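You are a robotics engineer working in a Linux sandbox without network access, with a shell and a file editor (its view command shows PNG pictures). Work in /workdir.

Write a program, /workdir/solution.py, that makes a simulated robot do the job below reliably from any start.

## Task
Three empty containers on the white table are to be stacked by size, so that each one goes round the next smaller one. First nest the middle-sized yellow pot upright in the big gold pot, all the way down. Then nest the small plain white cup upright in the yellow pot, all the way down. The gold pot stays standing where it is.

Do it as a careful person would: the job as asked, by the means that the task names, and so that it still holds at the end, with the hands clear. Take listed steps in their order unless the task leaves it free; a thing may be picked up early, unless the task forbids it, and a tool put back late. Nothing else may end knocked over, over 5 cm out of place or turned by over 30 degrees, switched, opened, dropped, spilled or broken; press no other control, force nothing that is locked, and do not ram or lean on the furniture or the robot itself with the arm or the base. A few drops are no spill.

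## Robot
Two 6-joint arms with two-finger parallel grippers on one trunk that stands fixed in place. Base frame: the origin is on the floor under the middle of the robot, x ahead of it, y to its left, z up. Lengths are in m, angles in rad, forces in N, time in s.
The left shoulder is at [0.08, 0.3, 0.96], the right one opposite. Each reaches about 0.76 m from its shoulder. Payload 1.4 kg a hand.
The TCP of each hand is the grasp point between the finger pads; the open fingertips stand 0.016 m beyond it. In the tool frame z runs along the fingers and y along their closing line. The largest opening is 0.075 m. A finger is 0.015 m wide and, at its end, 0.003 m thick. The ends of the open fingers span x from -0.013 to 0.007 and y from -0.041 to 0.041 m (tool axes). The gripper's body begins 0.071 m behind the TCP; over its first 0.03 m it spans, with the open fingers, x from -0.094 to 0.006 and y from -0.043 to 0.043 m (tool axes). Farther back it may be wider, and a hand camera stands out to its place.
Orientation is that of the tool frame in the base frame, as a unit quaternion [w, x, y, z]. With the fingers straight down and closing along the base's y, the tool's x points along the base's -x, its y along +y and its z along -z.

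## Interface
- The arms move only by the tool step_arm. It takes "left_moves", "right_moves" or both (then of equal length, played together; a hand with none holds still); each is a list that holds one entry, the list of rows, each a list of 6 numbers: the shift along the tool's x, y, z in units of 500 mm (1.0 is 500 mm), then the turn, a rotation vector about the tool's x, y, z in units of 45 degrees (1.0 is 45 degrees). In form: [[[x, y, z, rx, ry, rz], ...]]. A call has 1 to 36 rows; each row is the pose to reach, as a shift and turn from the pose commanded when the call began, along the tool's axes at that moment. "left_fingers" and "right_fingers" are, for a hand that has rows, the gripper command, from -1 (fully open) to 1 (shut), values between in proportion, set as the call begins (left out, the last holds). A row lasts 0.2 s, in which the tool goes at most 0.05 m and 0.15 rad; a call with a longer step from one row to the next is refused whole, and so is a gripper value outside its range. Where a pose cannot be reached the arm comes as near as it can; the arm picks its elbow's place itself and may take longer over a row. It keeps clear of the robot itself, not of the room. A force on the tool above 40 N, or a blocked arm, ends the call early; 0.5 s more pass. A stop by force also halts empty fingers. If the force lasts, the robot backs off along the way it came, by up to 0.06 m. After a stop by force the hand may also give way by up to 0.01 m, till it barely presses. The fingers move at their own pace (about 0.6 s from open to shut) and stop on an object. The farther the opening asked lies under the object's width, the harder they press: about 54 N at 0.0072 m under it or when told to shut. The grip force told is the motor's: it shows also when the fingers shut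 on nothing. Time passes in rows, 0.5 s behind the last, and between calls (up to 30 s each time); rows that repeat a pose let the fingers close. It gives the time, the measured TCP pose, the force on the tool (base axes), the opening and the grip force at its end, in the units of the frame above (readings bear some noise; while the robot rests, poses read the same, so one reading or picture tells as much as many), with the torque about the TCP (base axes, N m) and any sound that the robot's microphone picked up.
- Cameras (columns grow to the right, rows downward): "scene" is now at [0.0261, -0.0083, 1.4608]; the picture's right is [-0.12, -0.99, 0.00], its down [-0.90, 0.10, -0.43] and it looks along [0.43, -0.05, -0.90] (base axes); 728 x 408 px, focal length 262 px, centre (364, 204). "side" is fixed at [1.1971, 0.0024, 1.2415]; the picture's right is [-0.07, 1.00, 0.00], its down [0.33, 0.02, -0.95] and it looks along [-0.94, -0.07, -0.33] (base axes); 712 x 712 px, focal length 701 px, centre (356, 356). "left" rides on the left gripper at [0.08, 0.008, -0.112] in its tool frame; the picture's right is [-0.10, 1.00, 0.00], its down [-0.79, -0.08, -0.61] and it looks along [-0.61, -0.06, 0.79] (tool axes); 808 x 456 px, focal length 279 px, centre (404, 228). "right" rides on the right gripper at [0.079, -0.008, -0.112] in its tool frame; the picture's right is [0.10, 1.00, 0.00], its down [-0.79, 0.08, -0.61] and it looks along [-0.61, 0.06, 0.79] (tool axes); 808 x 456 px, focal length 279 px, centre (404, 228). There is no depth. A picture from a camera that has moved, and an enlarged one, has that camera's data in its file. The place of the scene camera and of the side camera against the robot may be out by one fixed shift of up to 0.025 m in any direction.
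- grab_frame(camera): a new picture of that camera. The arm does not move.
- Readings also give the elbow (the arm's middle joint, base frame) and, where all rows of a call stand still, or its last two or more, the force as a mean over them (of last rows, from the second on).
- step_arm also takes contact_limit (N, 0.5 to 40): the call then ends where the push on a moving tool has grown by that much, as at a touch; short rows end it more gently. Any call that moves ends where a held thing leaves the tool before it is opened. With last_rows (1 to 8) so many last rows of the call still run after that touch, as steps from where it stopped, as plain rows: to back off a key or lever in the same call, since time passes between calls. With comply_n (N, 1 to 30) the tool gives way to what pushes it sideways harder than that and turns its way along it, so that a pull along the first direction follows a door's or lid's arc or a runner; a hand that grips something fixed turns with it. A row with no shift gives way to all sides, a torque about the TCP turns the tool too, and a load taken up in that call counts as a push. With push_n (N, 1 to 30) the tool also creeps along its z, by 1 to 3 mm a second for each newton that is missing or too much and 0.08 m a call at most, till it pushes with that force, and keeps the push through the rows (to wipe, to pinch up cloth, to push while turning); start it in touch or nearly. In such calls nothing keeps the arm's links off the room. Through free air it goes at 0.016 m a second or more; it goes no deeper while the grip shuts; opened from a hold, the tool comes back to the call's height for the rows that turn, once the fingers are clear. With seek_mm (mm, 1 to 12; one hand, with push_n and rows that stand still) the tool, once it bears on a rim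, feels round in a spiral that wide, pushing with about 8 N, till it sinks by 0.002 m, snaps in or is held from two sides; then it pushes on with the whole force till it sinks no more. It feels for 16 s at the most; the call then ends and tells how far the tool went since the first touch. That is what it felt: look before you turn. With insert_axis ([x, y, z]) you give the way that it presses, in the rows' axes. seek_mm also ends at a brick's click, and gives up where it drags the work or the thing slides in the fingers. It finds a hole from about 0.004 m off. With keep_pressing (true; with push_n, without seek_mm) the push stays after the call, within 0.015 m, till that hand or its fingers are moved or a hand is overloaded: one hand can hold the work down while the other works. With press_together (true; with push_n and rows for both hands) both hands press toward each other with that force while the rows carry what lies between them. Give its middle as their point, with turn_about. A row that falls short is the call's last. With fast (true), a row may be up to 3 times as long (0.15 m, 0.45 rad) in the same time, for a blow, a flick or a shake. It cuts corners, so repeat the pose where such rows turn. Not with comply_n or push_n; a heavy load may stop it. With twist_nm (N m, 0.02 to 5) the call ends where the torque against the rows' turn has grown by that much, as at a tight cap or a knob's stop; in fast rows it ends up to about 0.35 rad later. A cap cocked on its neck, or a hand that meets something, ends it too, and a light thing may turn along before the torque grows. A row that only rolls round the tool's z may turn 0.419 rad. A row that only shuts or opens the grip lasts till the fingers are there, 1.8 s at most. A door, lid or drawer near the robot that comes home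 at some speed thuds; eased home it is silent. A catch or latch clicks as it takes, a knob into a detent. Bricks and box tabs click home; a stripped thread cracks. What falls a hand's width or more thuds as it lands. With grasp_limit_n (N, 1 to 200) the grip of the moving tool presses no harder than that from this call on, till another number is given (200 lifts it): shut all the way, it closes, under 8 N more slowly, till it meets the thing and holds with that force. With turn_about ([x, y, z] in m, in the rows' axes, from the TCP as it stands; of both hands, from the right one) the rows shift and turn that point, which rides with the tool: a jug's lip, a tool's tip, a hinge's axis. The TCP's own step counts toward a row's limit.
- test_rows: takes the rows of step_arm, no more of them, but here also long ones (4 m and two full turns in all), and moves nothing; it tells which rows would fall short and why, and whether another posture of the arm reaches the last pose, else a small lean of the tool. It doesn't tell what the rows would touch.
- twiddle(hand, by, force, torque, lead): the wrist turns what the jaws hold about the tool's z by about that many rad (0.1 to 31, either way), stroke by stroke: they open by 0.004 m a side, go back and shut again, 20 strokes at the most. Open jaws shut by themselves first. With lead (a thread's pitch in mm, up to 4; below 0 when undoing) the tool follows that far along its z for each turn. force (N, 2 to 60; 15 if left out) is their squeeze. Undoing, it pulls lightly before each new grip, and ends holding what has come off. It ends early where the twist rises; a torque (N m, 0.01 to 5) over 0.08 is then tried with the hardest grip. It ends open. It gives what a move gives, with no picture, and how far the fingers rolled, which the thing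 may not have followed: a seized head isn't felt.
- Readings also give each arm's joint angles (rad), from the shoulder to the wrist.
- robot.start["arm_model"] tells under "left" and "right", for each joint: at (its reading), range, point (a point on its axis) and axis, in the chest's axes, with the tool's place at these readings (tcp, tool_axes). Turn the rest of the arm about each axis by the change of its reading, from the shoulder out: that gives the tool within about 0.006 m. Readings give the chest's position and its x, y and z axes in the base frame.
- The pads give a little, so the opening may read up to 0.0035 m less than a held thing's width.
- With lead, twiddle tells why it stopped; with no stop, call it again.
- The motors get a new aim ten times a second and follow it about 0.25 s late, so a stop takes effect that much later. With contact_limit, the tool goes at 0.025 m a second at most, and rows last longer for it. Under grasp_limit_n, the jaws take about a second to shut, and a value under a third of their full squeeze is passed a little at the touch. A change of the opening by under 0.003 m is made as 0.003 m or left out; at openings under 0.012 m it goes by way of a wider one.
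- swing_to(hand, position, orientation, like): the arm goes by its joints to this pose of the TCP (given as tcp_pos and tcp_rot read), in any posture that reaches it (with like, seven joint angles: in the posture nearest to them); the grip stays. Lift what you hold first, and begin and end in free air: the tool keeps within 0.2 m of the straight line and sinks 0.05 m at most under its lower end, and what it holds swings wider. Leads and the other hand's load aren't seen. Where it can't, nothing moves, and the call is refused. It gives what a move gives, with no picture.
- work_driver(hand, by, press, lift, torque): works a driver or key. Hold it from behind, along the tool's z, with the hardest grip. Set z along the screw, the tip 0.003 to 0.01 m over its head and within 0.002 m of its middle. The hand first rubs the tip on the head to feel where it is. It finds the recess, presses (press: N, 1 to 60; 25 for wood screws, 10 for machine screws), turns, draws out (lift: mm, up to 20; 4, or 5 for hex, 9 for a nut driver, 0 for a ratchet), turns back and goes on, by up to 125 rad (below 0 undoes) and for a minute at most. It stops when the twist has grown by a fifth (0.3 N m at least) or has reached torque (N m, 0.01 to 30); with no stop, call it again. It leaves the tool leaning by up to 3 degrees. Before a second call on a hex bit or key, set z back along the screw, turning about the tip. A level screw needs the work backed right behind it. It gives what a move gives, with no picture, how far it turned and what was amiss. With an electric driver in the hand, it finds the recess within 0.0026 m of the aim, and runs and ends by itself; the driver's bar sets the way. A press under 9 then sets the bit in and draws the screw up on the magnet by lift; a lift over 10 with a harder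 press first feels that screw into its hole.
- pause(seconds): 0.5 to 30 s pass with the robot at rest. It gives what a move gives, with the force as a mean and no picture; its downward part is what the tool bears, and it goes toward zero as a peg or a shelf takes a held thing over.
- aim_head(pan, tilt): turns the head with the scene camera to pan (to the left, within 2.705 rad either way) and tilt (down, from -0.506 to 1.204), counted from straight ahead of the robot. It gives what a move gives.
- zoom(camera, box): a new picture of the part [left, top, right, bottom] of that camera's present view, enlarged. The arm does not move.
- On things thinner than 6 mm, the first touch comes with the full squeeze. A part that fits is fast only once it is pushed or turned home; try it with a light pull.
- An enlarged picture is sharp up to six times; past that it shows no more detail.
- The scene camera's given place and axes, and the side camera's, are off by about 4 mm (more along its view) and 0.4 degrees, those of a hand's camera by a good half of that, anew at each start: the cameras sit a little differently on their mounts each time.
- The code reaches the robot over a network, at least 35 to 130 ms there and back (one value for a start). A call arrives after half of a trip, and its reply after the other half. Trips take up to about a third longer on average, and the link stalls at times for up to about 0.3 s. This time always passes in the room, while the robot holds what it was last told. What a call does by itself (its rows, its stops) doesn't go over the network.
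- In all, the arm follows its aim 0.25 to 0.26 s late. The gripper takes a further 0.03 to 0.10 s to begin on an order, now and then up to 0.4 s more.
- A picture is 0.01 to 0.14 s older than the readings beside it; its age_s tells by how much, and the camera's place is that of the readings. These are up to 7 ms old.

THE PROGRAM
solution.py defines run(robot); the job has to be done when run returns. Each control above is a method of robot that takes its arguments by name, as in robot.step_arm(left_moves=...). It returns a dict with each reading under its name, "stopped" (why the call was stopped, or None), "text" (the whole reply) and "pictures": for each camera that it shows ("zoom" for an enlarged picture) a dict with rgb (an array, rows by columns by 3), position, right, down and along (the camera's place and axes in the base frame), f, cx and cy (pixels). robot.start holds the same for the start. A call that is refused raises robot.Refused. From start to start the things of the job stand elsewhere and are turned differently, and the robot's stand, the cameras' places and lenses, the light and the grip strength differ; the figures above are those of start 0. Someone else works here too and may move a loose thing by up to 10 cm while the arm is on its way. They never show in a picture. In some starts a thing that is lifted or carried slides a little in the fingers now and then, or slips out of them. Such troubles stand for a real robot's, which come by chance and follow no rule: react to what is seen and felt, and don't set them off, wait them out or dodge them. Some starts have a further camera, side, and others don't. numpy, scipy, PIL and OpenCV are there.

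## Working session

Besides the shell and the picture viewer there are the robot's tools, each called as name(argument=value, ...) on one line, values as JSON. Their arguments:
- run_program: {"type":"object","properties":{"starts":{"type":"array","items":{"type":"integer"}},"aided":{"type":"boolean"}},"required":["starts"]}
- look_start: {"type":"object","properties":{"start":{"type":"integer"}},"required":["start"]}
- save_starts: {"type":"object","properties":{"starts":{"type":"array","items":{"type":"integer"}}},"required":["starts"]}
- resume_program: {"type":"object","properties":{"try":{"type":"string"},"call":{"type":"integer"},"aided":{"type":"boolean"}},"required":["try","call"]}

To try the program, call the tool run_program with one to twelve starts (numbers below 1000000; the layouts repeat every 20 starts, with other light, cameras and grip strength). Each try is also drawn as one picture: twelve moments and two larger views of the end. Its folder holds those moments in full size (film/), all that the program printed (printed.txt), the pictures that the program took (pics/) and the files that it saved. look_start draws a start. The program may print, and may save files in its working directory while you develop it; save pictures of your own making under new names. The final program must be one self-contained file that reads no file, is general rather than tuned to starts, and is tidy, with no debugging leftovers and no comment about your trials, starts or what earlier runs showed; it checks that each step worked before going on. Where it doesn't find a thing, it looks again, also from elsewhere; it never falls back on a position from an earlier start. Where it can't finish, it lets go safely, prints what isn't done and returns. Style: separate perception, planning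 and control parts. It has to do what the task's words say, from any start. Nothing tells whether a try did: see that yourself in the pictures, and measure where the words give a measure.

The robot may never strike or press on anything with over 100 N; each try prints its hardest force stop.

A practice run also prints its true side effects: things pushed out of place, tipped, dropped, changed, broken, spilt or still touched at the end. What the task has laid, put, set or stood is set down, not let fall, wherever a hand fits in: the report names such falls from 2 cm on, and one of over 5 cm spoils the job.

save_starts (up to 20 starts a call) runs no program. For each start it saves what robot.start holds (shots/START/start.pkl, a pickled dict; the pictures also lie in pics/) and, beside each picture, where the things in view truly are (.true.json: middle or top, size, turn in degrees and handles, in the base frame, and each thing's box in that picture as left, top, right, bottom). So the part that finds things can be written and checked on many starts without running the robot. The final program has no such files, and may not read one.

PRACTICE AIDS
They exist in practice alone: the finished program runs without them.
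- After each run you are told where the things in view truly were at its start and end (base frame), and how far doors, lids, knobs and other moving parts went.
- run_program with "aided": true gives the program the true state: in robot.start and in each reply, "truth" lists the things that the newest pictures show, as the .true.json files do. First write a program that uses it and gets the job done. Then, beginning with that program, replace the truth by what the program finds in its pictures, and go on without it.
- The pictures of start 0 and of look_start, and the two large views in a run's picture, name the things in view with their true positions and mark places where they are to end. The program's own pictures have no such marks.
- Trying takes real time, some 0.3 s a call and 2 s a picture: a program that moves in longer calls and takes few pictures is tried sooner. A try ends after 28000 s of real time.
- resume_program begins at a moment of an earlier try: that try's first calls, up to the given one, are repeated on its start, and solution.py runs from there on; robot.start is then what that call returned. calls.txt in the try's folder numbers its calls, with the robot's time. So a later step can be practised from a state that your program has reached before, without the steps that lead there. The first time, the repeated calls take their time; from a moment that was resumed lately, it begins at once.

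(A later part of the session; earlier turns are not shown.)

```bash
cd /workdir; ls; ls dev runs; cat dev/build.sh; wc -l dev/p*.py; cat dev/p0_head.py dev/p1_per.py
```

```text
dev
pics
runs
shots
solution.py
start0
tmp
dev:
__pycache__
build.sh
ev.py
h.py
kin.py
lv.py
mont.py
mot.py
p0_head.py
p1_per.py
p2_plan.py
p3_ctl.py
p4_job.py
reach.py
shp.py
sol.py
spy.py
t1.py
t10.py
t11.py
t12.py
t13.py
t14.py
t2.py
t3.py
t4.py
t5.py
t6.py
t7.py
t8.py
t9.py
x.py

runs:
002_start0
003_start0
004_start10
004_start5
005_start0
005_start1
005_start2
005_start3
005_start4
005_start5
005_start6
005_start7
005_start8
006_start10
006_start11
006_start12
006_start14
006_start15
006_start16
006_start17
006_start19
006_start9
007_start11
008_start15
009_start15
010_start0
010_start1
010_start2
010_start3
011_start10
011_start11
011_start12
011_start14
011_start16
011_start17
011_start19
011_start4
011_start5
011_start7
011_start8
011_start9
cd /workdir/dev; cat p0_head.py p1_per.py $(ls p2_*.py p3_*.py p4_*.py 2>/dev/null) > sol.py
  125 dev/p0_head.py
  260 dev/p1_per.py
  257 dev/p2_plan.py
  187 dev/p3_ctl.py
  206 dev/p4_job.py
 1035 total
"""Nest three containers: the yellow pot in the gold pot, then the white cup in the yellow pot.

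A container is held from inside, by spreading the fingers against its rim, so
that no finger has to fit into the narrow gap between two nested walls.  The
head camera finds the containers and guides the nesting, the hand camera
guides the grasp.  What one arm cannot carry all the way is first set down
where it, or the other arm, can take it on.

Lengths are in metres and angles in radians.  A container's place is the
middle of its rim.
"""
from copy import copy
from dataclasses import dataclass, replace
from itertools import product

import cv2
import numpy as np
from scipy.ndimage import map_coordinates
from scipy.spatial.transform import Rotation

UP = np.array([0.0, 0.0, 1.0])
SIDES = ("left", "right")
OPENING = 0.075


@dataclass(frozen=True)
class Shape:
    """A container: a cut cone that is open at the top."""

    name: str
    radius: float
    foot_radius: float
    height: float
    wall: float
    floor: float
    saturation: tuple


GOLD = Shape("gold pot", 0.0688, 0.0571, 0.115, 0.0023, 0.005, (0.28, 1.0))
YELLOW = Shape("yellow pot", 0.0441, 0.0407, 0.090, 0.0029, 0.005, (0.45, 1.0))
WHITE = Shape("white cup", 0.0353, 0.0293, 0.080, 0.0021, 0.004, (0.0, 0.25))
OUTER = {YELLOW: GOLD, WHITE: YELLOW}


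class Trouble(Exception):
    """A step did not work out; the table has to be looked at again."""


def unit(v):
    return v / np.maximum(np.linalg.norm(v, axis=-1, keepdims=True), 1e-12)


def turn(rotvec):
    return Rotation.from_rotvec(rotvec).as_matrix()


def turn_of(matrix):
    return Rotation.from_matrix(matrix).as_rotvec()


def angle_between(a, b):
    return float(np.arctan2(np.linalg.norm(np.cross(a, b)), np.dot(a, b)))


def turn_onto(a, b):
    """The smallest rotation that takes direction a to direction b."""
    return turn(unit(np.cross(a, b)) * angle_between(a, b))


def across(axis):
    """Two unit vectors square to the axis and to each other."""
    first = unit(np.cross(axis, np.eye(3)[np.argmin(np.abs(axis))]))
    return np.array([first, np.cross(axis, first)])


def level(v):
    return np.array([v[0], v[1], 0.0])


def apart(a, b):
    """Horizontal distance."""
    return float(np.hypot(a[0] - b[0], a[1] - b[1]))


@dataclass(frozen=True)
class Vessel:
    """A container at a place; its axis points out of the opening."""

    shape: Shape
    rim: np.ndarray
    axis: np.ndarray
    match: float = 0.0

    @property
    def foot(self):
        return self.rim - self.shape.height * self.axis

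    @property
    def seat(self):
        """The middle of its floor, inside."""
        return self.foot + self.shape.floor * self.axis

    @property
    def middle(self):
        return (self.rim + self.foot) / 2

    @property
    def lean(self):
        return angle_between(self.axis, UP)

    def moved(self, shift, rotation=np.eye(3)):
        return replace(self, rim=rotation @ self.rim + shift, axis=rotation @ self.axis)

    def ring(self, middle, radius):
        angles = np.linspace(0.0, 2 * np.pi, 32, endpoint=False)
        return middle + radius * np.column_stack([np.cos(angles), np.sin(angles)]) @ across(self.axis)

    def mouth(self, margin=0.0):
        return self.ring(self.rim, self.shape.radius + margin)

    def hull(self, margin=0.002):
        return np.vstack([self.ring(self.rim + margin * self.axis, self.shape.radius + margin),
                          self.ring(self.foot - margin * self.axis, self.shape.foot_radius + margin)])


# ---------------------------------------------------------------------------
# Perception
# ---------------------------------------------------------------------------

class View:
    """A picture with its camera; `blinds` are convex bodies that hide parts of it."""

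    def __init__(self, picture, blinds=()):
        self.rgb = np.ascontiguousarray(picture["rgb"], dtype=np.uint8)
        self.eye = np.array(picture["position"], float)
        self.basis = unit(np.array([picture[k] for k in ("right", "down", "along")], float))
        self.focal = float(picture["f"])
        self.centre = np.array([picture["cx"], picture["cy"]]) - 0.5
        self.size = np.array(self.rgb.shape[1::-1])
        self.lab = cv2.cvtColor(self.rgb.astype(np.float32) / 255, cv2.COLOR_RGB2Lab)
        self.lab[..., 1:] *= 0.5
        self.hsv = cv2.cvtColor(cv2.blur(self.rgb.astype(np.float32) / 255, (3, 3)),
                                cv2.COLOR_RGB2HSV)
        self.clear = np.ones(self.rgb.shape[:2], np.uint8)
        for corners in blinds:
            self.clear &= 1 - self.cover(corners)
        self.clear[:2], self.clear[-2:], self.clear[:, :2], self.clear[:, -2:] = 0, 0, 0, 0
        self.fields = {}

    def depth(self, points):
        return (points - self.eye) @ self.basis[2]

    def project(self, points):
        local = (points - self.eye) @ self.basis.T
        return self.centre + self.focal * local[..., :2] / np.maximum(local[..., 2:], 1e-3)

    def cover(self, corners):
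        """The pixels that a convex body covers."""
        mask = np.zeros_like(self.clear)
        corners = corners[self.depth(corners) > 0.01]
        if len(corners) > 2:
            pixels = np.clip(self.project(corners), -2e4, 2e4).astype(np.int32)
            cv2.fillConvexPoly(mask, cv2.convexHull(pixels), 1)
        return mask

    def without(self, corners):
        """This view, less what a convex body hides."""
        view = copy(self)
        view.clear = self.clear & (1 - self.cover(corners))
        return view

    def past(self, vessel):
        """This view, less what the vessel's near wall hides of things within it."""
        view = copy(self)
        wall = self.cover(vessel.hull()) > self.cover(vessel.mouth(-2 * vessel.shape.wall))
        view.clear = self.clear & ~wall
        return view

    def sample(self, image, pixels):
        index = np.clip(np.rint(pixels), 0, self.size - 1).astype(int)
        return image[index[..., 1], index[..., 0]]

    def radius_of(self, vessel):
        """The radius of the vessel's rim, in pixels."""
        return self.focal * vessel.shape.radius / max(self.depth(vessel.rim), 0.05)

    def edges(self, blur):
        """Smoothed colours, their noise, and edge directions as doubled-angle vectors."""
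        blur = round(float(blur), 1)
        if blur not in self.fields:
            smooth = cv2.GaussianBlur(self.lab, (0, 0), blur)
            gx = cv2.Sobel(smooth, cv2.CV_32F, 1, 0, scale=1 / 8)
            gy = cv2.Sobel(smooth, cv2.CV_32F, 0, 1, scale=1 / 8)
            xx, yy, xy = (gx * gx).sum(2), (gy * gy).sum(2), (gx * gy).sum(2)
            noise = max(2.0 * np.sqrt(np.percentile((xx + yy)[::3, ::3], 25)), 0.5 / blur)
            field = np.dstack([yy - xx, -2 * xy]) / (xx + yy + noise ** 2)[..., None]
            self.fields[blur] = smooth, noise, field
        return self.fields[blur]

    def tinted(self, shape, pixels):
        """Whether these pixels have the container's colour."""
        hue, saturation, value = np.moveaxis(self.sample(self.hsv, pixels), -1, 0)
        low, high = shape.saturation
        if low == 0:
            return (saturation <= high) & (value > 0.3)
        return (saturation >= low) & (hue > 24) & (hue < 68) & (value > 0.1)


class Outline:
    """The edges that a container shows to a camera, as sampled curves."""

    def __init__(self, shape, count):
        self.shape = shape
        t = (np.arange(count) + 0.5) / count
        along = (np.arange(count // 2) + 0.5) / (count // 2)
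        far, near = (1 - 2 * t, 2 * np.pi * t), (2 * t - 1, 0.0)
        inner = shape.radius - shape.wall
        taper = shape.radius + (shape.foot_radius - shape.radius) * along
        # A sample's angle is (factor * silhouette angle + offset).  The weights hold
        # for a camera above the rim, beside the wall and below the foot.
        curves = [
            (*far, shape.radius, 0.0, False, (1.0, 0.0, 0.0)),
            (*near, inner, 0.0, False, (1.0, 0.0, 0.0)),
            (*far, inner, 0.0, False, (0.25, 0.0, 0.0)),
            (*near, shape.radius, 0.0, False, (0.25, 1.0, 1.0)),
            (*near, shape.foot_radius, shape.height, False, (0.6, 0.6, 0.6)),
            (*far, shape.foot_radius, shape.height, False, (0.0, 0.0, 1.0)),
            (1.0, 0.0, taper, shape.height * along, True, (1.3, 1.3, 1.3)),
            (-1.0, 0.0, taper, shape.height * along, True, (1.3, 1.3, 1.3)),
        ]
        columns = [np.broadcast_arrays(*curve[:5], *curve[5]) for curve in curves]
        table = np.concatenate(columns, axis=1)
        self.factor, self.offset, self.radius, self.drop = table[:4]
        self.straight, self.weights = table[4] > 0, table[5:]

    def _frames(self, eye, rims, axes):
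        shape = self.shape
        rise = ((eye - rims) * axes).sum(1)
        radial = eye - rims - rise[:, None] * axes
        widening = (shape.radius - shape.foot_radius) / shape.height
        cosine = (shape.radius + widening * rise) / np.maximum(np.linalg.norm(radial, axis=1), 1e-6)
        facing = unit(radial)
        silhouette = np.arccos(np.clip(cosine, -0.99, 0.99))
        return rise, facing[:, None], np.cross(axes, facing)[:, None], silhouette[:, None]

    def draw(self, view, rims, axes):
        """Pixels, unit tangents and weights of the samples, for many poses at once."""
        shape = self.shape
        rise, facing, beside, silhouette = self._frames(view.eye, rims, axes)
        angle = (self.factor * silhouette + self.offset)[..., None]
        cos, sin = np.cos(angle), np.sin(angle)
        outward = cos * facing + sin * beside
        points = rims[:, None] + self.radius[:, None] * outward - self.drop[:, None] * axes[:, None]
        slant = axes[:, None] + outward * (shape.radius - shape.foot_radius) / shape.height
        tangents = np.where(self.straight[:, None], slant, cos * beside - sin * facing)
        pixels = view.project(points)
        tangents = unit(view.project(points + 1e-4 * tangents) - pixels)
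        return pixels, tangents, self.weights[(rise < 0).astype(int) + (rise < -shape.height)]

    def wall_pixels(self, view, rims, axes):
        """Pixels spread over the outer wall that faces the camera, and over the opening."""
        shape = self.shape
        _, facing, beside, silhouette = self._frames(view.eye, rims, axes)
        share, drop = np.array(list(product(np.linspace(-0.6, 0.6, 5), (0.2, 0.5, 0.8)))).T
        angle = (share * silhouette)[..., None]
        radius = shape.radius + (shape.foot_radius - shape.radius) * drop
        wall = (radius[:, None] * (np.cos(angle) * facing + np.sin(angle) * beside)
                - shape.height * drop[:, None] * axes[:, None])
        a, b = shape.radius * np.array(list(product((-0.5, 0.0, 0.5), repeat=2))).T[..., None]
        return view.project(rims[:, None] + np.hstack([wall, a * facing + b * beside]))


def agreement(view, outline, rims, axes, blur):
    """How well each pose's outline and colour agree with the picture, up to 1."""
    pixels, tangents, weights = outline.draw(view, rims, axes)
    seen = weights * view.sample(view.clear, pixels)
    field = view.sample(view.edges(blur)[2], pixels)
    tx, ty = tangents[..., 0], tangents[..., 1]
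    aligned = field[..., 0] * (tx * tx - ty * ty) + field[..., 1] * 2 * tx * ty
    edges = (seen * aligned).sum(1) / np.maximum(seen.sum(1), 0.5 * weights.sum(1))
    wall = outline.wall_pixels(view, rims, axes)
    bare = view.sample(view.clear, wall)
    tint = ((view.tinted(outline.shape, wall) * bare).sum(1) + 0.5) / (bare.sum(1) + 0.5)
    return edges * np.clip(tint / 0.7, 0.0, 1.0)


def nearest_edges(view, pixels, tangents, window, blur):
    """Signed distance to the best edge across each outline sample, and trust in it."""
    smooth, noise, _ = view.edges(blur)
    normals = tangents[:, ::-1] * [-1, 1]
    steps = np.linspace(-1.0, 1.0, 25) * (window + blur)
    spots = (pixels[:, None, None] + normals[:, None, None] * steps[:, None, None]
             + tangents[:, None, None] * np.array([-1.5, 0.0, 1.5])[:, None] * blur)
    profile = np.stack([map_coordinates(smooth[..., k], [spots[..., 1], spots[..., 0]], order=1,
                                        mode="nearest").mean(2) for k in range(3)], -1)
    pitch = steps[1] - steps[0]
    slope = np.linalg.norm(np.gradient(profile, pitch, axis=1), axis=2)
    before, middle, after = slope[:, :-2], slope[:, 1:-1], slope[:, 2:]
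    strength = middle ** 2 / (middle ** 2 + noise ** 2)
    peaks = (middle >= before) & (middle > after) & (view.sample(view.clear, spots[:, 1:-1, 1]) > 0)
    appeal = peaks * np.sqrt(middle) * strength * np.exp(-(steps[1:-1] / window) ** 2)
    best = np.arange(len(pixels)), appeal.argmax(1)
    bend = np.minimum(before[best] - 2 * middle[best] + after[best], -1e-9)
    distance = steps[1:-1][best[1]] + pitch * np.clip((before - after)[best] / (2 * bend), -0.5, 0.5)
    return normals, distance, peaks[best] * strength[best]


@dataclass(frozen=True)
class Doubt:
    """How far a guess may be off: sideways, in height, and in the direction of its axis."""

    sideways: float
    height: float
    lean: float

    @property
    def scales(self):
        return np.array([self.sideways, self.sideways, self.height, self.lean, self.lean])


def varied(guess, changes):
    """Rims and axes of the guess under rows of changes (shift x, y, z; two leans)."""
    return guess.rim + changes[:, :3], unit(guess.axis + changes[:, 3:] @ across(guess.axis))


def refine(view, guess, doubt, change):
    """Pull the outline onto the picture's edges; returns the change from the guess."""
    outline = Outline(guess.shape, 32)
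    probes = np.vstack([np.zeros(5), np.diag([1e-4] * 3 + [1e-3] * 2)])
    rims, _ = varied(guess, change[None])
    radius = view.radius_of(replace(guess, rim=rims[0]))
    for share in (0.12, 0.12, 0.08, 0.08, 0.05, 0.05, 0.03, 0.03, 0.02, 0.02):
        window = max(share * radius, 1.5)
        pixels, tangents, weights = outline.draw(view, *varied(guess, change + probes))
        used = (weights[0] * view.sample(view.clear, pixels[0])) > 0
        if used.sum() < 12:
            break
        pixels, weights = pixels[:, used], weights[0, used]
        normals, distance, trust = nearest_edges(view, pixels[0], tangents[0, used], window,
                                                 2.0 if window > 6 else 1.0)
        jacobian = ((pixels[1:] - pixels[0]) * normals).sum(2).T / probes.sum(1)[1:]
        step = np.zeros(5)
        for _ in range(3):
            misfit = (distance - jacobian @ step) / (0.5 * window)
            weighted = jacobian.T * (weights * trust / (1 + misfit ** 2) / (2.0 * window) ** 2)
            step = np.linalg.solve(weighted @ jacobian + np.diag(doubt.scales ** -2.0),
                                   weighted @ distance - change / doubt.scales ** 2)
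        change = change + step
    return change


def locate(view, guess, doubt, tries=2500):
    """The pose near the guess that fits the picture best, with its match."""
    random = np.random.default_rng(0)
    coarse, fine = Outline(guess.shape, 10), Outline(guess.shape, 32)
    radius = view.radius_of(guess)
    spread = doubt.scales
    changes = random.normal(size=(tries, 5)) * spread
    for share in (0.12, 0.07, 0.04):
        score = agreement(view, coarse, *varied(guess, changes), max(share * radius, 1.0))
        score -= 0.005 * ((changes / doubt.scales) ** 2).sum(1)
        best = changes[np.argsort(-score)[:30]]
        spread = np.minimum(0.6 * spread, share * np.array([1.5 * guess.shape.radius] * 3 + [0.6] * 2))
        changes = np.vstack([best, np.repeat(best, 40, 0) + random.normal(size=(1200, 5)) * spread])
    changes = np.array([refine(view, guess, doubt, change) for change in best[[0, 3, 9, 20]]])
    rims, axes = varied(guess, changes)
    score = agreement(view, fine, rims, axes, max(0.015 * radius, 1.0))
    k = int(np.argmax(score - 0.003 * ((changes / doubt.scales) ** 2).sum(1)))
    return Vessel(guess.shape, rims[k], axes[k], float(score[k]))


def candidates(view, shape, rims, axes, count):
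    """The best-fitting few of many poses, no two of them at the same place."""
    outline = Outline(shape, 10)
    parts = np.array_split(np.arange(len(rims)), len(rims) // 4000 + 1)
    blur = max(0.1 * view.radius_of(Vessel(shape, rims.mean(0), UP)), 1.0)
    score = np.concatenate([agreement(view, outline, rims[k], axes[k], blur) for k in parts])
    pixels, found = view.project(rims), []
    while len(found) < count and score.max() > 0.2:
        k = int(score.argmax())
        found.append(Vessel(shape, rims[k], axes[k], float(score[k])))
        score[np.linalg.norm(pixels - pixels[k], axis=1) < view.radius_of(found[-1])] = 0.0
    return found
```

```bash
cd /workdir; cat dev/p2_plan.py
```

```text
# ---------------------------------------------------------------------------
# Planning
# ---------------------------------------------------------------------------

class Chain:
    """The kinematics of one arm, in the base frame.  A pose is (position, rotation)."""

    def __init__(self, start, side):
        model = start["arm_model"][side]
        chest, origin = np.array(start["chest axes"]).T, np.array(start["chest position"])
        self.live = np.linalg.norm(model["axis"], axis=1) > 0.5
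        self.rest = np.array(model["at"])[self.live]
        self.limits = np.array(model["range"])[self.live].T + [[0.02], [-0.02]]
        self.points = np.array(model["point"])[self.live] @ chest.T + origin
        self.axes = unit(np.array(model["axis"])[self.live] @ chest.T)
        self.tcp = chest @ model["tcp"] + origin
        self.tool = Rotation.from_matrix(chest @ np.array(model["tool_axes"]).T).as_matrix()
        self.base, shoulder, elbow, forearm, yaw, roll = self.points
        wrist = roll + self.axes[5] * ((yaw - roll) @ self.axes[5])
        self.wrist = self.tool.T @ (wrist - self.tcp)
        self.wrist_link = np.linalg.norm(np.cross(self.axes[4], wrist - forearm))
        self.shoulder = apart(shoulder, self.base), shoulder[2]
        self.length = np.linalg.norm(elbow - shoulder) + np.linalg.norm(forearm - elbow)

    def frames(self, joints):
        """The tool's pose, and a point and the axis of each joint."""
        rotation, shift, points, axes = np.eye(3), np.zeros(3), [], []
        for point, axis, step in zip(self.points, self.axes,
                                     turn(self.axes * (joints - self.rest)[:, None])):
            points.append(rotation @ point + shift)
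            axes.append(rotation @ axis)
            shift = shift + rotation @ (point - step @ point)
            rotation = rotation @ step
        return (rotation @ self.tcp + shift, rotation @ self.tool), np.array(points), np.array(axes)

    def forward(self, joints):
        return self.frames(joints)[0]

    def inverse(self, pose, joints):
        """Joint angles for the pose, near the given ones, and the error that remains."""
        for _ in range(40):
            (position, rotation), points, axes = self.frames(joints)
            error = np.r_[pose[0] - position, 0.2 * turn_of(pose[1] @ rotation.T)]
            if np.linalg.norm(error) < 5e-5:
                break
            jacobian = np.vstack([np.cross(axes, position - points).T, 0.2 * axes.T])
            step = jacobian.T @ np.linalg.solve(jacobian @ jacobian.T + 2e-5 * np.eye(6), error)
            joints = np.clip(joints + step / max(1.0, np.abs(step).max() / 0.2), *self.limits)
        return joints, float(np.linalg.norm(error))

    def bearing(self, point):
        return float(np.arctan2(point[1] - self.base[1], point[0] - self.base[0]))

    def slack(self, pose):
        """How far the arm is from being stretched straight; below zero out of reach."""
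        wrist = pose[0] + pose[1] @ self.wrist
        outward = unit(level(wrist - self.base))
        along = unit(np.array([pose[1][:, 2] @ outward, pose[1][2, 2]]))
        forearm = np.array([apart(wrist, self.base), wrist[2]]) - self.wrist_link * along
        return self.length - float(np.linalg.norm(forearm - self.shoulder))

    def reaches(self, pose):
        joints = self.rest.copy()
        joints[0] += (self.bearing(pose[0]) - self.bearing(self.tcp)) * self.axes[0][2]
        return self.inverse(pose, joints)[1] < 1e-3


def box(xs, ys, zs):
    return np.array(list(product(xs, ys, zs)))


def gripper_parts(gap):
    """Corners of the two fingers and of their rail, in the tool frame."""
    finger = np.vstack([box((-0.013, 0.009), (-0.002, 0.006), (0.019,)),
                        box((-0.094, 0.008), (-0.002, 0.032), (-0.062,))]) + [0.0, gap / 2, 0.0]
    return [finger, finger * [1, -1, 1], box((-0.094, 0.006), (-0.055, 0.055), (-0.062, -0.1))]


WRIST_PARTS = [box((-0.08, -0.008), (-0.036, 0.036), (-0.1, -0.2)),
               box((0.07, 0.1), (-0.02, 0.02), (-0.105, -0.135)),
               box((0.0, 0.07), (-0.015, 0.015), (-0.105, -0.135))]
HAND_POINTS = np.vstack([(part[:, None] + part).reshape(-1, 3) / 2
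                         for part in gripper_parts(0.065) + WRIST_PARTS])
PLATFORM_FRONT, PLATFORM_TOP = 0.17, 0.89

EASY_TILT, STEEP_TILT = np.radians([28.0, 44.0])
TILTS = np.radians([12.0, 20.0, 28.0, 33.0, 38.0, 42.0, 45.0, 48.0, 51.0, 53.0])
HEADINGS = (0.0, 0.25, -0.25, 0.5, -0.5, 0.75, -0.75, 1.0, -1.0)
LEAST_SLACK = 0.008
LEAST_ROOM = 0.008
HEADROOM = 0.03
HOVER_LEAN = np.radians(8.0)
RELAY_COST = 1.2


def attitude(heading, tilt):
    """The tool pointing down, tilted toward the heading, with a level closing line."""
    ahead = np.array([np.cos(heading), np.sin(heading), 0.0])
    z = ahead * np.sin(tilt) - UP * np.cos(tilt)
    y = np.cross(UP, ahead)
    return np.column_stack([np.cross(y, z), y, z])


def grip_for(shape, tilt):
    """Where a container should sit in the tool frame when taken with this tilt."""
    axis = attitude(0.0, tilt).T @ UP
    depth = np.interp(tilt, np.radians([30.0, 45.0, 53.0]), [0.009, 0.006, 0.004])
    return Vessel(shape, depth * axis, axis)


def tool_pose(grip, foot, heading, lean=0.0):
    """The pose that puts the gripped container's foot there, upright but for the lean."""
    rotation = attitude(heading, np.arctan2(-grip.axis[0], -grip.axis[2]))
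    swing = turn(-lean * rotation[:, 1])
    rotation = swing @ turn_onto(rotation @ grip.axis, UP) @ rotation
    return foot - rotation @ grip.foot, rotation


def reachable_pose(arm, grip, foot, heading, most_lean):
    """The most upright such pose that the arm reaches."""
    for lean in np.linspace(0.0, most_lean, 21):
        pose = tool_pose(grip, foot, heading, lean)
        if arm.slack(pose) >= LEAST_SLACK:
            break
    return pose


def room(pose, obstacles):
    """The hand's least distance from the containers and from the robot's own platform."""
    points = pose[0] + HAND_POINTS @ pose[1].T
    least = np.maximum(points[:, 0] - PLATFORM_FRONT, points[:, 2] - PLATFORM_TOP).min()
    for other in obstacles:
        beside = np.linalg.norm((points - other.rim)[:, :2], axis=1) - other.shape.radius
        least = min(least, np.maximum(beside, points[:, 2] - other.rim[2]).min())
    return least


def shortfall(value, plenty):
    return (1.5 * max(1.0 - value / plenty, 0.0)) ** 2


def stance(arm, grip, foot, lift, obstacles):
    """(Cost, heading) of the best way to have the container there and `lift` above it."""
    options = []
    for offset in HEADINGS:
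        heading = arm.chain.bearing(foot) + offset
        pose = tool_pose(grip, foot, heading)
        slack = min(arm.slack(pose), arm.slack(tool_pose(grip, foot + lift * UP, heading, HOVER_LEAN)))
        if slack < LEAST_SLACK and offset == 0.0:
            break
        free = room(pose, obstacles)
        if slack >= LEAST_SLACK and free >= LEAST_ROOM:
            options.append((offset ** 2 + shortfall(slack, 0.035) + shortfall(free, 0.035), heading, pose))
    for cost, heading, pose in sorted(options, key=lambda option: option[0]):
        if arm.reaches(pose):
            return cost, heading
    return np.inf, None


@dataclass(frozen=True)
class Scene:
    """What is known of the table: the containers that stand on it, and places that are on it."""

    vessels: dict
    places: list

    @property
    def table(self):
        return self.vessels[GOLD].foot[2]

    @property
    def clear_height(self):
        return max(vessel.rim[2] for vessel in self.vessels.values()) + HEADROOM

    def others(self, *shapes):
        return [vessel for shape, vessel in self.vessels.items() if shape not in shapes]

    def free_spots(self, shape):
        """Spots between the places where containers have stood, clear of the others."""
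        spots = []
        for shares in product(range(7), repeat=len(self.places)):
            if sum(shares) == 6:
                spot = level(np.dot(shares, self.places) / 6) + self.table * UP
                if all(apart(spot, other.rim) > shape.radius + other.shape.radius + 0.03
                       for other in self.others(shape)):
                    spots.append(spot)
        return spots


@dataclass(frozen=True)
class Leg:
    """One carry by one arm: into the next container if `nests`, else onto the table."""

    arm: object
    grip: Vessel
    from_heading: float
    foot: np.ndarray
    to_heading: float
    nests: bool
    cost: float


def tilt_cost(tilt):
    return ((tilt - EASY_TILT) / 0.35) ** 2 + (max(tilt - STEEP_TILT, 0.0) / 0.09) ** 2


def put_down(arm, grip, scene, spot):
    """(Foot, cost, heading) for putting the container on a spot, or with None into its nest."""
    shape = grip.shape
    if spot is not None:
        return spot, *stance(arm, grip, spot, 0.04, scene.others(shape))
    foot = scene.vessels[OUTER[shape]].seat
    lift = scene.clear_height - foot[2]
    return foot, *stance(arm, grip, foot, lift, scene.others(shape, GOLD, OUTER[shape]))


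def best_leg(arms, shape, scene, origin, spot):
    """The cheapest carry from the origin (None: already held) to the spot (None: the nest)."""
    best = None
    for tilt, arm in product(sorted(TILTS, key=tilt_cost) if origin is not None else [EASY_TILT], arms):
        cost, start = tilt_cost(tilt), None
        if best and cost >= best.cost:
            break
        grip = arm.load if origin is None else grip_for(shape, tilt)
        foot, effort, end = put_down(arm, grip, scene, spot)
        cost += effort
        if origin is not None and cost < np.inf:
            effort, start = stance(arm, grip, origin, 0.04, scene.others(shape))
            cost += effort
        if cost < (best.cost if best else np.inf):
            best = Leg(arm, grip, start, foot, end, spot is None, cost)
    return best


def plan_leg(takers, arms, shape, scene, origin):
    """The next carry toward the nest: straight there if that is easy, else by way of the table."""
    best = best_leg(takers, shape, scene, origin, None)
    least = best.cost if best else np.inf
    for spot in scene.free_spots(shape):
        if least <= RELAY_COST + 0.05 or (origin is not None and apart(spot, origin) < 0.04):
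            continue
        second = best_leg(arms, shape, scene, spot, None)
        if second and second.cost + RELAY_COST < least:
            first = best_leg(takers, shape, scene, origin, spot)
            if first and first.cost + second.cost + RELAY_COST < least:
                best, least = first, first.cost + second.cost + RELAY_COST
    return best


def level_way(arm, grip, start, end, start_heading, end_heading):
    """Poses that take the gripped container's foot along a straight line."""
    count = int(np.linalg.norm(end - start) / 0.04) + 1
    return [reachable_pose(arm, grip, start + share * (end - start),
                           start_heading + share * (end_heading - start_heading), 0.45)
            for share in np.arange(1, count + 1) / count]
```

```bash
cd /workdir; cat dev/p3_ctl.py dev/p4_job.py
```

```text
# ---------------------------------------------------------------------------
# Control
# ---------------------------------------------------------------------------

BRISK, GENTLE, CREEP = 0.035, 0.02, 0.008     # the longest step of a row
TURN_STEP = 0.11
MOST_ROWS = 36
FRICTION = np.array([3.5, 13.0, 8.0, 7.0, 4.5, 4.5]) * 1e-3     # how far each joint trails its aim
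SLIM = 0.012


def between(poses, marks, at):
    """The pose at a mark on the path through the poses."""
    k = min(int(np.searchsorted(marks, at, side="right")), len(poses) - 1)
    share = (at - marks[k - 1]) / (marks[k] - marks[k - 1])
    (p0, r0), (p1, r1) = poses[k - 1], poses[k]
    return p0 + share * (p1 - p0), r0 @ turn(share * turn_of(r0.T @ r1))


class Arm:
    """One arm, driven in the frame of the head camera.

    The joint readings misplace the hand by some millimetres and degrees.  `offset`
    and `twist` make up for that and are renewed from the hand camera's pictures.
    """

    def __init__(self, rig, side):
        self.rig, self.side = rig, side
        self.chain = Chain(rig.readings, side)
        self.offset, self.twist = np.zeros(3), np.eye(3)
        self.aim, self.lead = self.joints(), np.zeros(6)
        self.load = None

    def read(self, name):
        return np.array(self.rig.readings[f"{self.side}_{name}"], float)

    def read_pose(self):
        return self.read("tcp_pos"), Rotation.from_quat(np.roll(self.read("tcp_rot"), -1)).as_matrix()

    def joints(self):
        return self.chain.inverse(self.read_pose(), self.read("joint angles")[self.chain.live])[0]

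    @property
    def gap(self):
        return float(self.read("finger_gap"))

    @property
    def pose(self):
        position, rotation = self.read_pose()
        return position + self.offset, rotation @ self.twist

    @property
    def heading(self):
        x, y, _ = np.cross(self.pose[1][:, 1], UP)
        return float(np.arctan2(y, x))

    @property
    def held(self):
        return self.load.moved(*self.pose)

    def to_readings(self, pose):
        return pose[0] - self.offset, pose[1] @ self.twist.T

    def slack(self, pose):
        return self.chain.slack(self.to_readings(pose))

    def reaches(self, pose):
        return self.chain.reaches(self.to_readings(pose))

    def parts(self):
        """Convex bodies that make up the gripper."""
        position, rotation = self.pose
        return [position + part @ rotation.T for part in gripper_parts(self.gap)]

    def bulk(self):
        """Convex bodies that make up the whole arm."""
        position, rotation = self.pose
        joints = self.chain.frames(self.joints())[1] + self.offset
        ball = 0.04 * np.vstack([np.eye(3), -np.eye(3), unit(box(*[(-1.0, 1.0)] * 3))])
        links = [np.vstack([a + ball, b + ball]) for a, b in zip(joints[1:4], joints[2:5])]
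        wrist = [position + part @ rotation.T for part in WRIST_PARTS]
        return self.parts() + wrist + links

    def corrected(self, picture):
        """A picture of the hand camera, with the camera where it is now believed to be."""
        (read_at, read_as), (position, rotation) = self.read_pose(), self.pose
        change = rotation @ read_as.T
        return dict(picture, position=position + change @ (picture["position"] - read_at),
                    **{axis: change @ picture[axis] for axis in ("right", "down", "along")})

    def calibrate(self, seen, known):
        """Correct the hand's pose so that a container it has seen comes to be where it is known."""
        position, rotation = self.pose
        change = turn_onto(seen.axis, known.axis)
        self.twist = self.twist @ rotation.T @ change @ rotation
        self.offset = self.offset + known.rim - position - change @ (seen.rim - position)

    def grasped(self, seen):
        position, rotation = self.pose
        self.load = seen.moved(-rotation.T @ position, rotation.T)

    def play(self, aims, gap=None):
        """Send joint aims as rows; returns why the robot stopped early, if it did."""
        for first in range(0, len(aims), MOST_ROWS):
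            chunk = aims[first:first + MOST_ROWS]
            origin, axes = self.chain.forward(self.aim)
            rows = [np.r_[axes.T @ (position - origin) / 0.5,
                          turn_of(axes.T @ rotation) / (np.pi / 4)].tolist()
                    for position, rotation in map(self.chain.forward, chunk)]
            order = {f"{self.side}_moves": [rows]}
            if gap is not None:
                order[f"{self.side}_fingers"] = float(1.0 - 2.0 * gap / OPENING)
            stopped = self.rig.act("step_arm", **order)
            if stopped:
                self.aim, self.lead = self.joints(), np.zeros(6)
                return stopped
            self.aim = chunk[-1]
        return None

    def go(self, way, speed=BRISK, gap=None, touching=False):
        """Pass smoothly through the poses, each joint led by as much as friction holds it back."""
        joints, lead, aims = self.aim - self.lead, self.lead, []
        poses = [self.chain.forward(joints)] + [self.to_readings(pose) for pose in way]
        marks = np.cumsum([0.0] + [max(np.linalg.norm(b[0] - a[0]) / speed,
                                       np.linalg.norm(turn_of(a[1].T @ b[1])) / TURN_STEP, 1e-6)
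                                   for a, b in zip(poses, poses[1:])])
        for u in np.linspace(0.0, 1.0, max(int(1.5 * marks[-1]) + 2, 3))[1:]:
            reached, error = self.chain.inverse(between(poses, marks, marks[-1] * u * u * (3 - 2 * u)), joints)
            if error > 0.006:
                raise Trouble(f"the {self.side} arm cannot reach its way")
            joints, lead = reached, np.clip(lead + 8.0 * (reached - joints), -FRICTION, FRICTION)
            aims.append(joints + lead)
        self.lead = lead
        stopped = self.play(aims + aims[-1:], gap)
        if not touching:
            measured = self.joints()
            sliding = np.abs(self.lead) >= FRICTION
            self.lead = np.where(sliding, self.lead, np.clip(self.aim - measured, -FRICTION, FRICTION))
            self.aim = measured + self.lead
        if stopped:
            raise Trouble(stopped)

    def settle(self, way, speed=GENTLE):
        """Go, then make up for what is still missing."""
        self.go(way, speed)
        if np.linalg.norm(self.pose[0] - way[-1][0]) > 0.003:
            self.go(way[-1:], CREEP)

    def fingers(self, gap):
        self.play([self.aim] * 4, gap)


class Rig:
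    """The robot with its newest readings."""

    def __init__(self, robot):
        self.robot, self.readings = robot, robot.start
        self.arms = [Arm(self, side) for side in SIDES]

    def act(self, control, **arguments):
        try:
            self.readings = getattr(self.robot, control)(**arguments)
        except self.robot.Refused as refusal:
            raise Trouble(f"{control} was refused: {refusal}") from refusal
        return self.readings["stopped"]

    def arm_of(self, camera):
        return next((arm for arm in self.arms if arm.side == camera), None)

    def view_of(self, camera, picture):
        arm = self.arm_of(camera)
        if arm:
            return View(arm.corrected(picture), arm.parts())
        return View(picture, [part for arm in self.arms for part in arm.bulk()])

    def view(self, camera):
        return self.view_of(camera, self.robot.grab_frame(camera=camera)["pictures"][camera])

    def close_up(self, camera, overview, point, span=0.24):
        """An enlarged view of the part of the overview round a point."""
        share = span * overview.focal / max(overview.depth(point), 0.05) / overview.size[1]
        half = overview.size * np.clip(share, 1 / 6, 1.0) / 2
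        middle = np.clip(overview.project(point), half, overview.size - half)
        frame = [int(x) for x in np.r_[middle - half, middle + half]]
        return self.view_of(camera, self.robot.zoom(camera=camera, box=frame)["pictures"]["zoom"])


# ---------------------------------------------------------------------------
# The job
# ---------------------------------------------------------------------------

TABLE = 0.76
SURE = 0.55
LOOKOUTS = [((0.25, 1.0), (0.4, -0.1)), ((-0.2, 0.9), (0.9, -0.5)), ((0.6, 0.9), (-0.1, 0.2))]
ATTEMPTS = 8


def standing(shape, foot):
    return Vessel(shape, foot + shape.height * UP, UP)


def is_nested(scene, shape):
    inner, outer = scene.vessels.get(shape), scene.vessels.get(OUTER[shape])
    return bool(inner and outer and inner.lean < 0.12
                and apart(inner.rim, outer.rim) < outer.shape.radius - shape.radius + 0.004
                and abs(inner.foot[2] - outer.seat[2]) < 0.012)


def find_standing(rig, camera, overview, shape, table):
    """The container and the close-up that shows it, or two Nones."""
    xs, ys = np.meshgrid(np.arange(0.12, 0.9, 0.008), np.arange(-0.7, 0.8, 0.008))
    rims = np.column_stack([xs.ravel(), ys.ravel(), np.full(xs.size, table + shape.height)])
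    for guess in candidates(overview, shape, rims, np.tile(UP, (len(rims), 1)), 4):
        view = rig.close_up(camera, overview, guess.middle)
        seen = locate(view, guess, Doubt(0.02, 0.02, 0.02))
        if seen.match >= SURE and abs(seen.foot[2] - table) < 0.05:
            return replace(seen, axis=UP), view
    return None, None


def contents(view, gold):
    """The containers that stand in the gold pot."""
    view, doubt = view.past(gold), Doubt(0.012, 0.004, 0.02)
    cup = locate(view, standing(WHITE, gold.seat + YELLOW.floor * UP), doubt)
    around = view.without(cup.mouth(0.001)) if cup.match > 0.3 else view
    pot = locate(around, standing(YELLOW, gold.seat), doubt)
    if cup.match > 0.3 and pot.match >= SURE:
        cup = locate(view.past(pot), standing(WHITE, pot.seat), doubt)
    return {seen.shape: seen for seen in (pot, cup) if seen.match >= SURE}


class Job:
    def __init__(self, robot):
        self.rig = Rig(robot)
        self.scene = Scene({}, [])

    def park(self, arm, bearing):
        position, rotation = arm.pose
        home = arm.chain.base + 0.26 * np.array([np.cos(bearing), np.sin(bearing), 0.0])
        home[2] = 1.05
        if arm.load:
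            foot = arm.held.foot
            lifted = level(foot) + max(foot[2], self.scene.clear_height) * UP
            end = home + 0.06 * unit(level(home - arm.chain.base)) - 0.09 * UP
            arm.go(level_way(arm, arm.load, foot, lifted, arm.heading, arm.heading)
                   + level_way(arm, arm.load, lifted, end, arm.heading, bearing), GENTLE)
        elif np.linalg.norm(position - home) > 0.03:
            rise = [(position + (0.955 - position[2]) * UP, rotation)] if position[2] < 0.93 else []
            arm.go(rise + [(home, attitude(bearing, 0.7))], gap=SLIM)

    def survey(self):
        rig, found = self.rig, {}
        wanted = [shape for shape in (GOLD, YELLOW, WHITE)
                  if not any(arm.load and arm.load.shape == shape for arm in rig.arms)]
        for (pan, tilt), bearings in LOOKOUTS:
            for arm, bearing in zip(rig.arms, bearings):
                self.park(arm, bearing)
            rig.act("aim_head", pan=pan, tilt=tilt)
            self.overview = overview = rig.view("scene")
            for shape in wanted:
                if shape in found:
                    continue
                table = found[GOLD].foot[2] if GOLD in found else TABLE
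                seen, view = find_standing(rig, "scene", overview, shape, table)
                if seen:
                    found[shape] = seen
                if seen and shape == GOLD:
                    found.update(contents(view, seen))
            if len(found) == len(wanted):
                places = self.scene.places or [vessel.foot for vessel in found.values()]
                self.scene = Scene(found, places)
                return
        raise Trouble("cannot find the " + " or the ".join(s.name for s in wanted if s not in found))

    def sight(self, arm, vessel, doubt):
        seen = locate(self.rig.view(arm.side), vessel, doubt)
        if seen.match < SURE or apart(seen.rim, vessel.rim) > 3 * doubt.sideways:
            raise Trouble(f"the {vessel.shape.name} is not where it was")
        arm.calibrate(seen, vessel)

    def check_load(self, arm, doubt):
        if arm.gap > OPENING - 0.003:
            name, arm.load = arm.load.shape.name, None
            raise Trouble(f"the {name} is not in the hand")
        view = self.rig.view(arm.side)
        seen = locate(view, arm.held, doubt)
        if seen.match >= SURE:
            arm.grasped(seen)
        return view

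    def fetch(self, leg):
        arm, shape, scene = leg.arm, leg.grip.shape, self.scene
        vessel = scene.vessels[shape]
        back = 0.05 * np.array([np.cos(leg.from_heading), np.sin(leg.from_heading), 0.0])
        high = vessel.foot + (scene.clear_height + 0.05 - vessel.rim[2]) * UP
        arm.go([reachable_pose(arm, leg.grip, high - back, leg.from_heading, 0.3)], gap=SLIM)
        self.sight(arm, vessel, Doubt(0.02, 0.012, 0.06))
        leg = plan_leg([arm], self.rig.arms, shape, scene, vessel.foot)
        if leg is None:
            raise Trouble(f"the {arm.side} arm cannot take the {shape.name}")

        def over(foot):
            return reachable_pose(arm, leg.grip, foot, leg.from_heading, 0.3)

        arm.settle([over(high - 0.02 * UP), over(vessel.foot + 0.035 * UP)])
        self.sight(arm, vessel, Doubt(0.008, 0.006, 0.04))
        for _ in range(3):
            arm.settle([over(vessel.foot)], CREEP)
            self.sight(arm, vessel, Doubt(0.004, 0.004, 0.025))
            if np.linalg.norm(arm.pose[0] - over(vessel.foot)[0]) < 0.003:
                break
        arm.fingers(OPENING)
        if arm.gap > OPENING - 0.003:
            arm.fingers(SLIM)
            raise Trouble(f"the fingers missed the {shape.name}")
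        arm.load = leg.grip
        self.scene = replace(scene, vessels={s: v for s, v in scene.vessels.items() if s != shape})
        arm.go([over(vessel.foot + 0.04 * UP)], CREEP)
        self.check_load(arm, Doubt(0.006, 0.005, 0.07))
        return leg

    def watch(self, arm, nests, doubt):
        """See with the head where the held container is, and that its nest is still there."""
        held, gold = arm.held, self.scene.vessels[GOLD]
        view = self.rig.close_up("scene", self.overview, (held.middle + gold.rim) / 2 if nests else held.middle, 0.27)
        if nests:
            seen = locate(view.without(held.hull(0.01)), gold, Doubt(0.003, 0.003, 0.01))
            if seen.match < 0.4 or apart(seen.rim, gold.rim) > 0.01:
                raise Trouble("the gold pot is not where it was")
            for outer in self.scene.others():
                if apart(outer.rim, gold.rim) < GOLD.radius:
                    view = view.past(outer)
        seen = locate(view, held, doubt)
        if seen.match >= SURE:
            arm.calibrate(held, seen)

    def deliver(self, leg):
        arm, scene = leg.arm, self.scene
        shape, heading = arm.load.shape, leg.to_heading

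        def over(height):
            return reachable_pose(arm, arm.load, level(leg.foot) + height * UP, heading, 0.3)

        foot = arm.held.foot
        lifted, hover = (level(p) + scene.clear_height * UP for p in (foot, leg.foot))
        way = (level_way(arm, arm.load, foot, lifted, arm.heading, arm.heading)
               + level_way(arm, arm.load, lifted, hover, arm.heading, heading))
        arm.go(way + ([] if leg.nests else [over(leg.foot[2] + 0.04)]), GENTLE)
        self.check_load(arm, Doubt(0.004, 0.004, 0.05))
        self.watch(arm, leg.nests, Doubt(0.012, 0.008, 0.04))
        if leg.nests:
            rim = scene.vessels[OUTER[shape]].rim[2]
            for height in (rim + 0.012, rim - 0.02):
                for _ in range(3):
                    arm.go([over(height)], CREEP)
                    self.watch(arm, True, Doubt(0.004, 0.004, 0.02))
                    if apart(arm.held.foot, leg.foot) < 0.005:
                        break
        arm.go([over(leg.foot[2] + 0.02), over(leg.foot[2] - 0.007)], CREEP, touching=True)
        if arm.held.foot[2] > leg.foot[2] + 0.012:
            raise Trouble(f"the {shape.name} does not go all the way down")
        grip, arm.load = arm.load, None
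        arm.fingers(SLIM)
        arm.go(level_way(arm, grip, leg.foot, level(leg.foot) + (scene.clear_height + 0.05 - shape.height) * UP,
                         heading, heading), GENTLE)

    def advance(self):
        self.survey()
        carrier = next((arm for arm in self.rig.arms if arm.load), None)
        todo = [shape for shape in OUTER if not is_nested(self.scene, shape)]
        if not todo:
            return True
        shape = carrier.load.shape if carrier else todo[0]
        origin = None if carrier else self.scene.vessels[shape].foot
        leg = plan_leg([carrier] if carrier else self.rig.arms, self.rig.arms, shape, self.scene, origin)
        if leg is None:
            raise Trouble(f"there is no way to bring the {shape.name} to its place")
        self.deliver(leg if carrier else self.fetch(leg))
        return False

    def run(self):
        for _ in range(ATTEMPTS):
            try:
                if self.advance():
                    print("Done: the cup stands in the yellow pot, and that in the gold pot.")
                    return
            except Trouble as trouble:
                print(f"Looking again: {trouble}.")
        print("Not done")


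def run(robot):
    Job(robot).run()
```

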